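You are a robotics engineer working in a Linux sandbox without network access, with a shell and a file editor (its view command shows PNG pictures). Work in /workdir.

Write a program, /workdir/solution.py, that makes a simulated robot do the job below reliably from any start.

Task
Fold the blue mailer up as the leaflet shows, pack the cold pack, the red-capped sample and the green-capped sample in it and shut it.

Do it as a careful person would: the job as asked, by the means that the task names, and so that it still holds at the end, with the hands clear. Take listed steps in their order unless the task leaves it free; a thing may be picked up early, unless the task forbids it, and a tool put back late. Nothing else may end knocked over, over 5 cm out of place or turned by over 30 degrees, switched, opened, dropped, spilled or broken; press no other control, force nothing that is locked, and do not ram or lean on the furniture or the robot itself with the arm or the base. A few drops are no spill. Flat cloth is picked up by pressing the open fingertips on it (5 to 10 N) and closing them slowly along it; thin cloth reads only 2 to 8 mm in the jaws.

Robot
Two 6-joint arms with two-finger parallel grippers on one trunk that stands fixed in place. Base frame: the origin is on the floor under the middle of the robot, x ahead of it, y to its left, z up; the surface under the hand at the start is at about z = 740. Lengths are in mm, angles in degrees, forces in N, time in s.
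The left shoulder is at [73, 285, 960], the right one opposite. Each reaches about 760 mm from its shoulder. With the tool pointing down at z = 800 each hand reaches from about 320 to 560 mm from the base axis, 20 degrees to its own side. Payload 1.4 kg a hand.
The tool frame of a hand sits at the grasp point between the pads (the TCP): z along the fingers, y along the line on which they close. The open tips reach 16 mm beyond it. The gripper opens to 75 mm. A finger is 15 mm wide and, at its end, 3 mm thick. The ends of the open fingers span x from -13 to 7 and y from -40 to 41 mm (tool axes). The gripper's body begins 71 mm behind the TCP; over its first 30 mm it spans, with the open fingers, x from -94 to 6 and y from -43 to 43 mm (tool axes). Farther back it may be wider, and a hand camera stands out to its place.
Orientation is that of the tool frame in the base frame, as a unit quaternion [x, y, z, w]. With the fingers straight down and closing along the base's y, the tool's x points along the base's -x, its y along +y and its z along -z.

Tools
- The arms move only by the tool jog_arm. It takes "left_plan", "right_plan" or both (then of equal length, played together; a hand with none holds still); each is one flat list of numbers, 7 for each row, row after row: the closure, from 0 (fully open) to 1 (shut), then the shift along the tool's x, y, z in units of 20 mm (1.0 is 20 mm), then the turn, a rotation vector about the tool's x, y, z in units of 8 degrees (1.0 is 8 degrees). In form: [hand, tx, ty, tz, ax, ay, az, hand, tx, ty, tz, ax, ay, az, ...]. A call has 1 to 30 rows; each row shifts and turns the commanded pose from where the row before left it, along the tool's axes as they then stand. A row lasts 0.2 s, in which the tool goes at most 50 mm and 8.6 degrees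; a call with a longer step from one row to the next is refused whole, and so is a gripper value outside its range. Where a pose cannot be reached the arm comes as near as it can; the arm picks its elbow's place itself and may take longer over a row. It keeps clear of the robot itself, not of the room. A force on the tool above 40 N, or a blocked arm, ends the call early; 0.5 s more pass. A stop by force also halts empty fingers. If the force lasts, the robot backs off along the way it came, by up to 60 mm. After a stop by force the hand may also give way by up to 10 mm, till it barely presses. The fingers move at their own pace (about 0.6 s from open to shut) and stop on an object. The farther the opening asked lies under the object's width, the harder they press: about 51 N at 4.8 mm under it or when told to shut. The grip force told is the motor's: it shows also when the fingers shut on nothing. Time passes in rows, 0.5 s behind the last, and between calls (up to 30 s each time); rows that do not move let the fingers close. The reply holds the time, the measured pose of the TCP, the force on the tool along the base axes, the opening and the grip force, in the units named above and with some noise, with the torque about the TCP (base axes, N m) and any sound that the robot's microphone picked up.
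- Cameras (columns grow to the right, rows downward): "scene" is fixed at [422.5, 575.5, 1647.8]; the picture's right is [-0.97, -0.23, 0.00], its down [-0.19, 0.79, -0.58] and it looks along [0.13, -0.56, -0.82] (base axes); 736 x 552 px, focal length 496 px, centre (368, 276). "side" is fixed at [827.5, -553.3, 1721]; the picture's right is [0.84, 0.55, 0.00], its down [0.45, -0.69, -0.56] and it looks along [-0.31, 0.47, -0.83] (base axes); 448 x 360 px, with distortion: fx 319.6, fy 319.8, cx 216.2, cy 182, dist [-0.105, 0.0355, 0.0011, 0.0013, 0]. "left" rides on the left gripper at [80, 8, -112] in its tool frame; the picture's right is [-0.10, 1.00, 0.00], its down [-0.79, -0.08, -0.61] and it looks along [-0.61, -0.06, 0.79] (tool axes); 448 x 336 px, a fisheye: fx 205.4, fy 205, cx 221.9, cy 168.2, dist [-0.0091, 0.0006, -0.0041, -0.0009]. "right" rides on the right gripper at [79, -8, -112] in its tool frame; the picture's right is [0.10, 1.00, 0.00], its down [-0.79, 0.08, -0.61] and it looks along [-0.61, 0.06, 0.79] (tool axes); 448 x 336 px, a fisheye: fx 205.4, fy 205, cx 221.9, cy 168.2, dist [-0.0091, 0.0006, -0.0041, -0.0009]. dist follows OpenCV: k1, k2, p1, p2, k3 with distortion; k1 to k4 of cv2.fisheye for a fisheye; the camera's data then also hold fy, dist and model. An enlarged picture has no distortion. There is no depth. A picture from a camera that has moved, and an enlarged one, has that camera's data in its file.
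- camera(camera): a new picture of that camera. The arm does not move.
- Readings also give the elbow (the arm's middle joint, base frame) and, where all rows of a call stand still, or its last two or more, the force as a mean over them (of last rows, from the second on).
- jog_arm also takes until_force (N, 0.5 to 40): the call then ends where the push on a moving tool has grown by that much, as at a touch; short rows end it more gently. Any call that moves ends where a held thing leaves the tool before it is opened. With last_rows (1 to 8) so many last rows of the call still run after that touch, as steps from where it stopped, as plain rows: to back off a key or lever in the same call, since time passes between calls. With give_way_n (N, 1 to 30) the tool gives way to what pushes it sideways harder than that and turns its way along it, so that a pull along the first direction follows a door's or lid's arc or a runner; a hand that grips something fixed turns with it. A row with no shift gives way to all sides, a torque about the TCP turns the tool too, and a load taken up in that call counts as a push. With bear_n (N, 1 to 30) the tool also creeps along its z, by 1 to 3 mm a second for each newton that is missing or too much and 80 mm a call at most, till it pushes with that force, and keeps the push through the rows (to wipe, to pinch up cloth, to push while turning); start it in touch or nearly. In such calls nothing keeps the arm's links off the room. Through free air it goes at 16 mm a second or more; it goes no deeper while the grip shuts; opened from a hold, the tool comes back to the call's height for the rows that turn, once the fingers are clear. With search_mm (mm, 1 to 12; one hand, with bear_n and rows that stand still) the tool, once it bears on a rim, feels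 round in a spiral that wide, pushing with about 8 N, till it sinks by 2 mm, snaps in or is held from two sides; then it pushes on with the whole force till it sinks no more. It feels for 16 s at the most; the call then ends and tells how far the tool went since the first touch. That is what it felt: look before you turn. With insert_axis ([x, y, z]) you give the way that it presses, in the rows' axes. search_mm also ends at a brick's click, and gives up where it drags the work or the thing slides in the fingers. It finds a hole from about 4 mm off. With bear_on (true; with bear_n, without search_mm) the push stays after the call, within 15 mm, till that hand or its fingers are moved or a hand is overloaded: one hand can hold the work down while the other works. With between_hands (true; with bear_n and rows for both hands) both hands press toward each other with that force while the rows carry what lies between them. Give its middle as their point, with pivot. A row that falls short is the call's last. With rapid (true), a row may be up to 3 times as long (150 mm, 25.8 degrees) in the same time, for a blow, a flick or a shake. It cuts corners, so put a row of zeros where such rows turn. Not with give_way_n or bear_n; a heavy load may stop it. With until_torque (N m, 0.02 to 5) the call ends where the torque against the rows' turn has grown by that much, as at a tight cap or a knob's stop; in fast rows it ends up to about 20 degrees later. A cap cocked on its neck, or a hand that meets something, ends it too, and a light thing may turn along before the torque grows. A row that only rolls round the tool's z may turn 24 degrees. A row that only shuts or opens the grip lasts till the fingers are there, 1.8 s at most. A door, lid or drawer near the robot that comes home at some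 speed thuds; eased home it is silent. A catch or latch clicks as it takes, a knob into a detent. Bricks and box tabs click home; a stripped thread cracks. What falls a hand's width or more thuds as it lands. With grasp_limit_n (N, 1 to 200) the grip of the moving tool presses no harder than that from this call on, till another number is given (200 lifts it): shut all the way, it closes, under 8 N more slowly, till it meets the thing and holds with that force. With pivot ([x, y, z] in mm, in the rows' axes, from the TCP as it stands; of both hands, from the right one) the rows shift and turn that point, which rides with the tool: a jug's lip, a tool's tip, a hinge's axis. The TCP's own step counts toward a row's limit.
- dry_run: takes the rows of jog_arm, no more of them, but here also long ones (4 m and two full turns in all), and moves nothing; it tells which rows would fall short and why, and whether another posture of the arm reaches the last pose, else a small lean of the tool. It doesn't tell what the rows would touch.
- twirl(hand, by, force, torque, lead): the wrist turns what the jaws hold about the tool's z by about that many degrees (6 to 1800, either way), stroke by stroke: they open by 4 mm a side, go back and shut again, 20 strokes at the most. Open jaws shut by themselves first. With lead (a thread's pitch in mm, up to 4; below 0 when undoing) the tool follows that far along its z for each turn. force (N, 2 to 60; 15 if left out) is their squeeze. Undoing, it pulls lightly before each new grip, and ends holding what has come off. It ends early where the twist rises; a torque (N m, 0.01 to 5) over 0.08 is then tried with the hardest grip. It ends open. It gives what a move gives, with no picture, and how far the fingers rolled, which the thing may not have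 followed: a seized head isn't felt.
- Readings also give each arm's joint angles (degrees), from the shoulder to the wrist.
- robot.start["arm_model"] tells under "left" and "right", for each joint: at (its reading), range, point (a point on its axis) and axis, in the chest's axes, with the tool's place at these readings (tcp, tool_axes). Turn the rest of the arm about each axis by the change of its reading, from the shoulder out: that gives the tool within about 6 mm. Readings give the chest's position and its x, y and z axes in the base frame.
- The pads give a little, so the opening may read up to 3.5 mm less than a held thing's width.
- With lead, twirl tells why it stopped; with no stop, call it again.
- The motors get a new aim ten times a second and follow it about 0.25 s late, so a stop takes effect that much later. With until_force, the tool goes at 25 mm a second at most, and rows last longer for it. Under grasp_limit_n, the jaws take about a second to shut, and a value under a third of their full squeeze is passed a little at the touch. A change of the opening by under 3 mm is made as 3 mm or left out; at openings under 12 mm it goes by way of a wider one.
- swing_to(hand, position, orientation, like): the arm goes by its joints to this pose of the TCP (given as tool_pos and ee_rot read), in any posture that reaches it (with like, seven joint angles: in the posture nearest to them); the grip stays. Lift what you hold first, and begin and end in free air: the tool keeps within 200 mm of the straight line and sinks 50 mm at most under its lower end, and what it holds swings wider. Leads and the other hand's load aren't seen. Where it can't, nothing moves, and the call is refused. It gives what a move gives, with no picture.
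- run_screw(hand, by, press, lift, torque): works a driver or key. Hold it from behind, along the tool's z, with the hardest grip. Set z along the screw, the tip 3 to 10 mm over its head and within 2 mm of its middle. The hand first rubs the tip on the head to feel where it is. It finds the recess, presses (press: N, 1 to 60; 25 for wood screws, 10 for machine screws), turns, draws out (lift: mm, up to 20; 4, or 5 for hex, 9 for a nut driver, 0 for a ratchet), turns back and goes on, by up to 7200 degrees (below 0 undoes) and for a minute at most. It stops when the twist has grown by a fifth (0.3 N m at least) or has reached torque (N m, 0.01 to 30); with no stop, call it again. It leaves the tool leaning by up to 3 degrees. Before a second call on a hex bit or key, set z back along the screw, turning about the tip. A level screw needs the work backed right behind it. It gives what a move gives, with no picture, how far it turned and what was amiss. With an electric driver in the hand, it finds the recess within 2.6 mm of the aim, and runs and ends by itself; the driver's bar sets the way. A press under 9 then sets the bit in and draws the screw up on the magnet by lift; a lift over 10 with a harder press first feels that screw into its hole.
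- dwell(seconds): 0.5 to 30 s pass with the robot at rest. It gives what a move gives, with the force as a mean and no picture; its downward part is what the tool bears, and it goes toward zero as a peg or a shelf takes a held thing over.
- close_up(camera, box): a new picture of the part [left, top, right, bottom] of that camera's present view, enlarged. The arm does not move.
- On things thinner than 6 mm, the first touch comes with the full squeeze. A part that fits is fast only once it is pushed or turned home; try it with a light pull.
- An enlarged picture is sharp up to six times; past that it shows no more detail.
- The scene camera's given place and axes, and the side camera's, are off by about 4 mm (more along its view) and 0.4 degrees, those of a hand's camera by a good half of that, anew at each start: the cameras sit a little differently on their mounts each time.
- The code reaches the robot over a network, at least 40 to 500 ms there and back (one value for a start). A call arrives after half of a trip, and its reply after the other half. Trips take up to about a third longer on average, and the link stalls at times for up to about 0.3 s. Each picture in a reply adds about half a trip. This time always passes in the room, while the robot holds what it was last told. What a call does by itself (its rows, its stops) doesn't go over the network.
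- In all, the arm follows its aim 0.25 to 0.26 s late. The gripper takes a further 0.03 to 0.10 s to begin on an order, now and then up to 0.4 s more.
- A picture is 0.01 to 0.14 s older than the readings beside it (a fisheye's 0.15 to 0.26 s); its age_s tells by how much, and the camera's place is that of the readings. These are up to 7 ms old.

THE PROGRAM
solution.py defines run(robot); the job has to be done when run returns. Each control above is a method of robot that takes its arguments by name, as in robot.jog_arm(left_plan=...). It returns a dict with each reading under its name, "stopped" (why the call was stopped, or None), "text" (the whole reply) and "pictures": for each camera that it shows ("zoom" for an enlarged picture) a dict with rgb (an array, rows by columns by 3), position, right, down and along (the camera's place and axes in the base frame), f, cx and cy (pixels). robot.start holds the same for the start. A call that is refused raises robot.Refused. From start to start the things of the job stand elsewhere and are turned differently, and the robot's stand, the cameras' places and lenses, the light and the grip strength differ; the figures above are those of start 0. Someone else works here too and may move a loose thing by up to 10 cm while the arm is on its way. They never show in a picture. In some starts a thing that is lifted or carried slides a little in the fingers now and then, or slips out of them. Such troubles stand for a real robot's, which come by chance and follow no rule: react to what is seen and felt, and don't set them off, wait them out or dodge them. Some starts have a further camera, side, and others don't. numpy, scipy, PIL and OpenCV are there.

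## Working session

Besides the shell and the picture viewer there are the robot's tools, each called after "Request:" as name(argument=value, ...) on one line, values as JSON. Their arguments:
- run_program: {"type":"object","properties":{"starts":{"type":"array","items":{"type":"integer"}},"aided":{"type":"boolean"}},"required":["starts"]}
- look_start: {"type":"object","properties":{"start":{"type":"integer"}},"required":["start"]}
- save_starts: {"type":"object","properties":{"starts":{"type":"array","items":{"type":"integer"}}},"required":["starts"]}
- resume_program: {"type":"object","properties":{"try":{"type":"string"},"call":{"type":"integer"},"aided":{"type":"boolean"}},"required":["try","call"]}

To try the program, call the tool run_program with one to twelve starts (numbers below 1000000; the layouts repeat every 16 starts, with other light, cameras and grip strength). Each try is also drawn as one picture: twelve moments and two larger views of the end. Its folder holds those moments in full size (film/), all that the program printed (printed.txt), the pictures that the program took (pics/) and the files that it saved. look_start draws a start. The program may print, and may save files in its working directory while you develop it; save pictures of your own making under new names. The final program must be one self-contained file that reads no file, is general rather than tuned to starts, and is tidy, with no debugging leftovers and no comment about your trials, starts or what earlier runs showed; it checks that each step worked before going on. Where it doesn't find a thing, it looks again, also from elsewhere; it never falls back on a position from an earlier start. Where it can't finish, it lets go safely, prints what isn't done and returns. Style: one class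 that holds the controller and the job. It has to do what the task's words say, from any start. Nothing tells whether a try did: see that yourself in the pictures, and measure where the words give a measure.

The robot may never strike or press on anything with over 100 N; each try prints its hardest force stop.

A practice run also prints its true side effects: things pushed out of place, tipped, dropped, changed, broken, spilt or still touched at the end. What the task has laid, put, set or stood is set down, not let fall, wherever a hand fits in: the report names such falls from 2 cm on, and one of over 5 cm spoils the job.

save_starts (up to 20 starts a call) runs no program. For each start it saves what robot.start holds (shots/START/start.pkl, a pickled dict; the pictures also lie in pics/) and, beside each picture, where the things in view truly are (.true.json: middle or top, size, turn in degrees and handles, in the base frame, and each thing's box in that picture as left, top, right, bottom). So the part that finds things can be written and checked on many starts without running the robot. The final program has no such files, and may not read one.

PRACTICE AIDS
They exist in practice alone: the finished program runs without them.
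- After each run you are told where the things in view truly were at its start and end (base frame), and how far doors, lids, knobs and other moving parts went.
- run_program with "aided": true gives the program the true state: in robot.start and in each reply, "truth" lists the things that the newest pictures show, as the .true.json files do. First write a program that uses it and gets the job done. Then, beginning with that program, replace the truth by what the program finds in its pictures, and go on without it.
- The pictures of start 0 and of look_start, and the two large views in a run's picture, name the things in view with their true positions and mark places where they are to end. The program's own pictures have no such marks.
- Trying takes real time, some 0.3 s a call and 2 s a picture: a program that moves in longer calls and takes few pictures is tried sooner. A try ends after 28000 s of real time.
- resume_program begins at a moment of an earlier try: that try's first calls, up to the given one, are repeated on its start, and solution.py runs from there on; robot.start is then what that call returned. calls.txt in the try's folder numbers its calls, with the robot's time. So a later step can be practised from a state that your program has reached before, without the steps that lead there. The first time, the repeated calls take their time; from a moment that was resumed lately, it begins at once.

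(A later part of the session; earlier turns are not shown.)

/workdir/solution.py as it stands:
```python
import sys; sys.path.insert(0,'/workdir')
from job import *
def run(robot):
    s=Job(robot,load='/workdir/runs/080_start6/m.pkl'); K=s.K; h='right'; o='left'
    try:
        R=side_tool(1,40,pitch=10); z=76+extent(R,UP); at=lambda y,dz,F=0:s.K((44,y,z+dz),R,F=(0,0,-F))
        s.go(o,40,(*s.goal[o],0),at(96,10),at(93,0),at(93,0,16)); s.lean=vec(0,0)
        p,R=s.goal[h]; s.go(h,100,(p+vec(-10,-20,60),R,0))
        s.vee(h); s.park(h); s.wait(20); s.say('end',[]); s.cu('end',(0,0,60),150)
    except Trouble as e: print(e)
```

View /tmp/a.png

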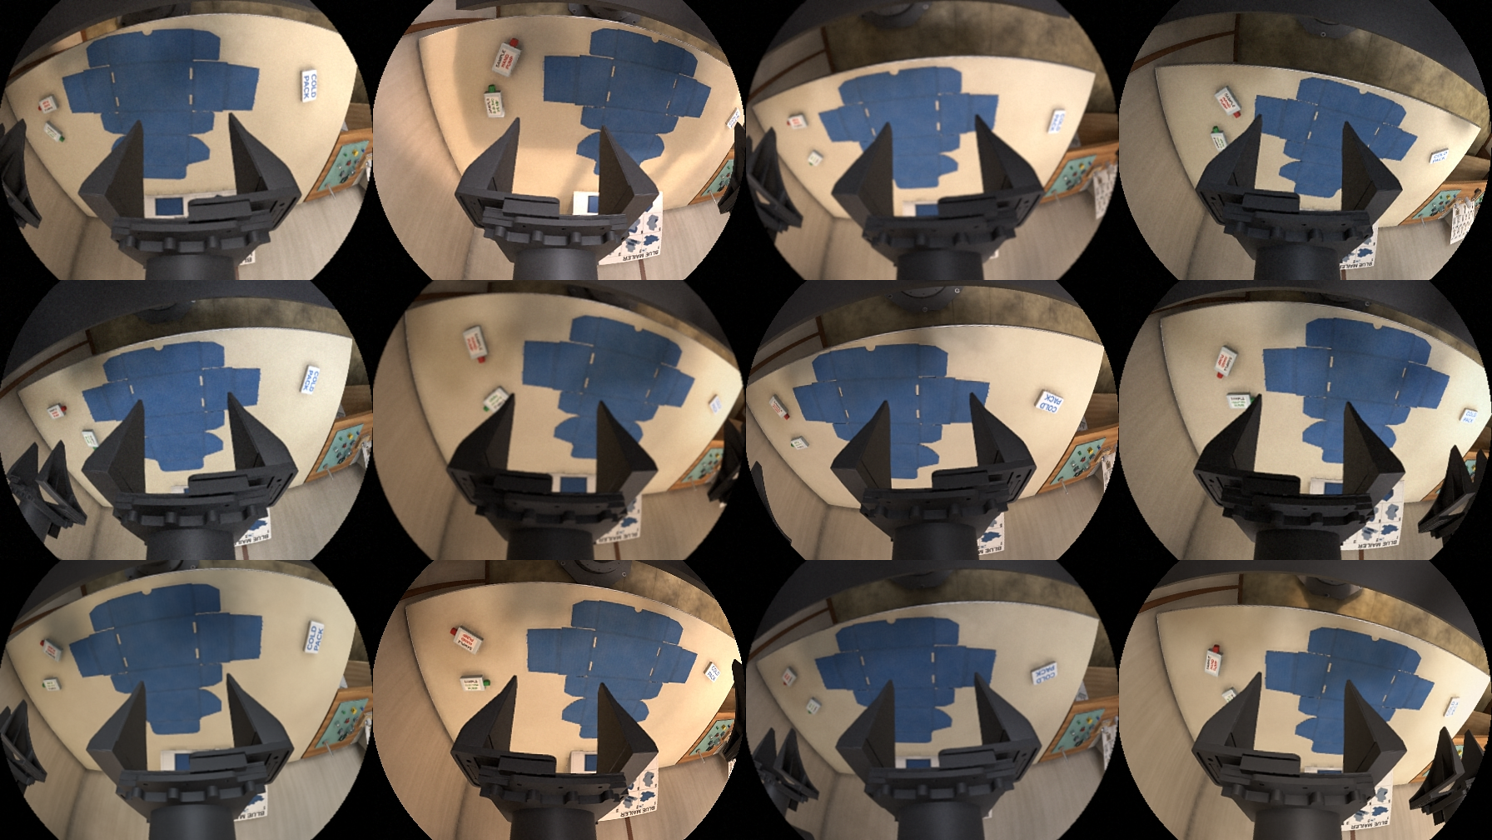

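```bash
cd /workdir; tail -n +4 runs/039_start6/solution.py; sed 's/\[ */[/g; s/  */ /g' runs/039_start6/log.txt | cut -c1-200 | head -20; echo; sed 's/\[ */[/g; s/  */ /g' runs/045_start6/log.txt | cut -c1-160 | tail -6; echo; sed 's/\[ */[/g; s/  */ /g' runs/068_start6/log.txt | cut -c1-200 | head -30; python3 - <<'E'
import pickle
s=pickle.load(open('runs/068_start6/h.pkl','rb')); print([k for k in s['now']]); print({h:s['cal'][h].round(2).tolist() for h in s['cal']})
print(s['now']['truth'][0]); print([t for t in s['now']['truth'] if 'wall' in t['name']][0])
E
```

```text
    s=Job(robot,load='/workdir/runs/038_start6/s1.pkl'); K=s.K
    try:
        on=s.lift('left','front',45,20,-25,-98,a=(82,82),grip=20); s.cu('up'); s.go('left',40,on(35),on(25,0,0)); s.move(60,200,left=[on(25,30,0)]); s.wait(.5); s.rise('left',130); s.say('done',[]); s.cu('done'); s.save('s2')
    except Trouble as e: print(e)
31 pinched 2.2 29.1 l[-96.1 102.4 44.3] e[-0.2 1.5 0.9] F[0.9 -0.9 -2.9] lfe=81 box[399 61 741] 0 t0
33 15 dq[0.4 1.1 -0.7 -0.1 -0.8 0.5] l[-83.1 101.5 51.9] e[0.8 0.6 1. ] F[0.2 0.2 2.9] lfe=82 F=15 box[399 61 741] 0 t0
35 30 dq[0.2 1. -0.7 -0.5 -0.5 0.3] l[-69.8 102. 55.9] e[0.6 1.1 0.9] F[0.8 -0.1 1.5] lfe=82 F=30 box[399 61 741] 0 t0
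37 45 dq[0.3 1. -0.7 -0.6 -0.6 0.4] l[-55. 101.7 56.2] e[1.2 0.8 0.7] F[1.5 -0.1 1.5] lfe=82 F=45 box[399 61 741] 0 t0
47 done lfe=47 F=23 box[399 61 741] 0 t0

73 free lfe=13 F=19 box[399 61 741] 0 t0
76 free lfe=13 F=19 box[399 61 741] 0 t0
78 at -4 l[-98. 141.6 13.7] e[-5. 1.6 -0.8] F[-0.1 -0.1 -1.9] lfe=-1 F=17 box[399 61 741] 0 t0
86 8s l[-98. 141.4 13.3] e[-5. 1.4 -1.2] F[-0.1 -0. -1.6] lfe=-1 F=16 box[399 61 741] 0 t0
88 free lfe=11 F=17 box[399 61 741] 0 t0
91 free lfe=11 F=17 box[399 61 741] 0 t0

489 clamped l[-21.9 184.9 166.5] e[1.1 0.9 2.9] F[-2.9 -0.1 2.6] r[12.3 -96.3 23.8] e[2.3 -1.2 -1.2] F[-1.5 -0. 2.8] B=86 box[404 68 743] 1 t1
 near right {'front ear-/fing': 3, 'back ear-/fing': 2}
499 outer up l[4.4 98. 95.3] e[-5.6 -2.2 -0.1] F[4.2 -5. -5.4] r[10.3 -89.5 24.3] e[0.2 5.5 -0.7] F[-0.7 1. 2.9] lfe=90 lbe=90 lo=90 lt=28 li=15 box[401 74 746] 2 t1
505 [75. 75. 62.] gap 42.5 l[10.8 78.4 22.2] e[0.8 -1.1 2.1] F[4. -3.4 -8. ] lt=98 li=49 box[402 67 743] 1 t1
 near left {'front ear+/fing': 4, 'outer+/fing': 1}
 near right {'front ear-/fing': 2, 'back ear-/fing': 2}
506 low l[13.5 81. 15. ] e[3.5 0.8 5. ] F[-1.8 0.3 2.9] li=56 box[402 67 743] 1 t1
 near left {'front ear+/body': 3, 'back ear+/fing': 4, 'outer+/fing': 0, 'top+/body': 0, 'inner+/body': 2}
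 near right {'front ear-/fing': 1, 'back ear-/fing': 1, 'inner-/fing': 1}
508 26 gap 26.6 1.0 l[13.1 87.2 16. ] e[3.1 -0.1 6. ] F[0.1 -0.3 0.2] lt=80 li=85 box[402 67 743] 1 t1
 near left {'front ear+/fing': 4, 'back ear+/fing': 4, 'top+/body': 0, 'inner+/body': 0}
 near right {'front ear-/fing': 2, 'back ear-/fing': 2}
509 20 gap 21.1 0.7 l[13.1 91. 15.9] e[3.1 0.8 5.9] F[-0.2 -0.3 0.7] lt=78 li=92 box[402 68 743] 1 t1
 near left {'front ear+/body': 4, 'back ear+/fing': 5, 'outer+/fing': 1, 'top+/body': 0, 'inner+/fing': 1}
 near right {'front ear-/fing': 1, 'back ear-/fing': 1, 'inner-/fing': 1}
STOP [('left', [1.5, -1.6, 0.2], [0.05, 0.01, 0.09], array([-26.6, 23.9, 45.4, -12.8, 14.8, -24.5]), array([11.9, 94.9, 15.1])), ('right', [1.4, 0.1, -0.1], [-0.25, 0.05, 0.02], array([41.6, 35.9, 20.
 >> 510.2 stopped in row 1 (left hand): the held thing left the tool; the commanded pose is now the measured one
 >> 511.9 heard: click, click
512 15 gap 15.2 1.0 l[11.6 94.3 13.6] e[1.6 1.5 3.6] F[1.1 -0.6 -1.6] B=88 lt=81 li=98 box[401 67 742] 1 t0
 near left {'front ear+/body': 3, 'outer+/body': 0, 'top+/body': 1, 'inner+/body': 1}
 near right {'front ear-/fing': 2, 'back ear-/fing': 2}
513 12 gap 12.6 0.4 l[12.7 95.2 14.1] e[2.6 1. 4.1] F[3.4 -0.9 -5.5] box[401 67 742] 1 t0
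 near left {'front ear+/fing': 4, 'back ear+/fing': 4, 'outer+/body': 0, 'top+/body': 1}
 near right {'front ear-/fing': 2, 'back ear-/fing': 2}
515 10 [0.7, -2.9, 11.5] 12.2 0.0 l[12. 94.4 13.3] e[2. -0.5 -1.7] F[2.4 0. -12.6] box[401 67 742] 1 t1
 near left {'front ear+/body': 3, 'back ear+/fing': 3, 'top+/body': 0, 'inner+/body': 1}
 near right {'front ear-/fing': 2, 'back ear-/fing': 2}
516 18 [0.7, -4.7, 16.5] 12.2 0.1 l[9.6 95.2 11.3] e[-0.4 0.2 -3.7] F[2.5 0.4 -17.3] lt=84 li=95 box[401 67 742] 1 t1
 near left {'front ear+/body': 3, 'back ear+/fing': 4, 'outer+/body': 0, 'top+/body': 2, 'inner+/body': 0}
 near right {'front ear-/fing': 2, 'back ear-/fing': 2}
['stopped', 'text', 'time_s', 'left_tool_pos', 'left_ee_rot', 'left_force', 'left_ft_torque', 'left_finger_gap', 'left_finger_force', 'left_joint angles', 'left_elbow', 'right_tool_pos', 'right_ee_rot', 'right_force', 'right_ft_torque', 'right_finger_gap', 'right_finger_force', 'right_joint angles', 'right_elbow', "left joints allow a turn about the tool's z of", 'chest position', 'chest axes', 'truth', 'pictures']
{'left': [0.38, 1.14, 0.57, 0.72, 0.3, 0.06, 8.33, -2.31, 6.92, 0.11, -1.53, -0.65, 5.01, 2.45, -6.24, 0.12, -0.06, -0.03, 0.6, 0.15, 0.05, 0.08], 'right': [1.35, 0.55, -0.27, -2.05, -3.23, -1.35, -4.11, 1.44, 2.55, -0.08, -0.35, -0.68, 2.08, -0.74, -5.08, 0.06, -0.19, -0.0, 0.4, 0.15, 0.04, 0.09]}
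{'name': 'blue mailer', 'centre': [399.0, 70.0, 744.0], 'size': [196.0, 123.0, 3.0], 'yaw': -89.0, 'tilt': 0, 'foot_top_z': [742.0, 747.0]}
{'name': 'blue mailer right outer wall', 'centre': [402.0, -29.0, 780.0], 'moves': 'turns', 'axis': [-1.0, -0.02, 0.0], 'pivot': [402.0, -28.0, 743.0], 'now': 90.0, 'shut_open': [90.0, 0.0]}
```

```bash
cd /workdir; python3 - <<'E'
import pickle,numpy as np
from scipy.spatial.transform import Rotation
for i in (0,5,9):
    s=pickle.load(open(f'shots/{i}/start.pkl','rb'))
    for h in ('left','right'):
        c=s['pictures'][h]; R=Rotation.from_quat(s[h+'_ee_rot']).as_matrix(); p=np.array(s[h+'_tool_pos'])
        if i==0: print(c['position'],c['right'],s[h+'_ee_rot'],s[h+'_joint angles'],c['dist'])
        print(i,h,(R.T@(c['position']-p)).round(2),(R.T@np.array([c['right'],c['down'],c['along']]).T).T.round(3).tolist(),c['f'],c['cx'],c['cy'])
st,log=pickle.load(open('runs/005_start6.pkl','rb')); e=[e for e in log if 'pic' in e]; print(len(e))
for k in e[:3]:
    r=k['r'];c=k['pic'];R=Rotation.from_quat(r['left_ee_rot']).as_matrix(); print((R.T@(c['position']-r['left_tool_pos'])).round(2),(R.T@c['along']).round(4))
E
grep -n "heard" -r runs/068_start6/calls.txt | head -3; sed -n 1,3p runs/068_start6/calls.txt | cut -c1-200; ls runs/084_start6 runs/084_start6/pics | head -20; df -h /workdir | tail -1
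```

```text
[ 194.6    9.5 1065. ] [ 0.1036  0.9946 -0.0015] [0.003, 1.0, -0.001, 0.007] [49.4, 27.3, 0.0, 76.5, 75.6, 90.5, 49.0] [-0.0091  0.0006 -0.0041 -0.0009]
0 left [  78.69    8.1  -112.13] [[-0.098, 0.995, 0.001], [-0.786, -0.076, -0.614], [-0.611, -0.061, 0.79]] 205.4 221.9 168.2
[ 267.3 -316.  1062.6] [-0.1112  0.9937  0.0082] [-0.006, 1.0, 0.005, 0.008] [-1.3, 12.5, 0.0, 96.6, 70.0, 89.4, -2.0] [-0.0091  0.0006 -0.0041 -0.0009]
0 right [  78.95   -8.04 -110.67] [[0.099, 0.995, 0.0], [-0.786, 0.078, -0.613], [-0.61, 0.061, 0.79]] 205.4 221.9 168.2
5 left [  79.96    6.89 -112.31] [[-0.096, 0.995, -0.002], [-0.786, -0.077, -0.613], [-0.611, -0.057, 0.79]] 205.4 221.9 168.2
5 right [  80.12   -8.37 -110.85] [[0.098, 0.995, -0.001], [-0.786, 0.077, -0.613], [-0.61, 0.061, 0.79]] 205.4 221.9 168.2
9 left [  80.45    7.53 -112.04] [[-0.096, 0.995, 0.001], [-0.787, -0.075, -0.613], [-0.61, -0.059, 0.791]] 205.4 221.9 168.2
9 right [  79.77   -7.47 -110.86] [[0.098, 0.995, 0.001], [-0.786, 0.078, -0.613], [-0.61, 0.059, 0.79]] 205.4 221.9 168.2
56
[  78.31    7.57 -112.36] [-0.6082 -0.0592  0.7916]
[  78.45    8.12 -112.43] [-0.6089 -0.0598  0.7911]
[  79.16    7.45 -111.46] [-0.6095 -0.0608  0.7904]
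1 2.0 s jog_arm
2 3.9 s jog_arm
3 5.4 s jog_arm
runs/084_start6:
calls.txt
film
film.png
log.txt
o.pkl
pics
printed.txt
solution.py
v01_in.png
v02_shut.png
v03_end.png

runs/084_start6/pics:
414_zoom.json
414_zoom.png
424_zoom.json
424_zoom.png
430_zoom.json
430_zoom.png
/dev/vda        252G  2.4G   79G   3% /
```

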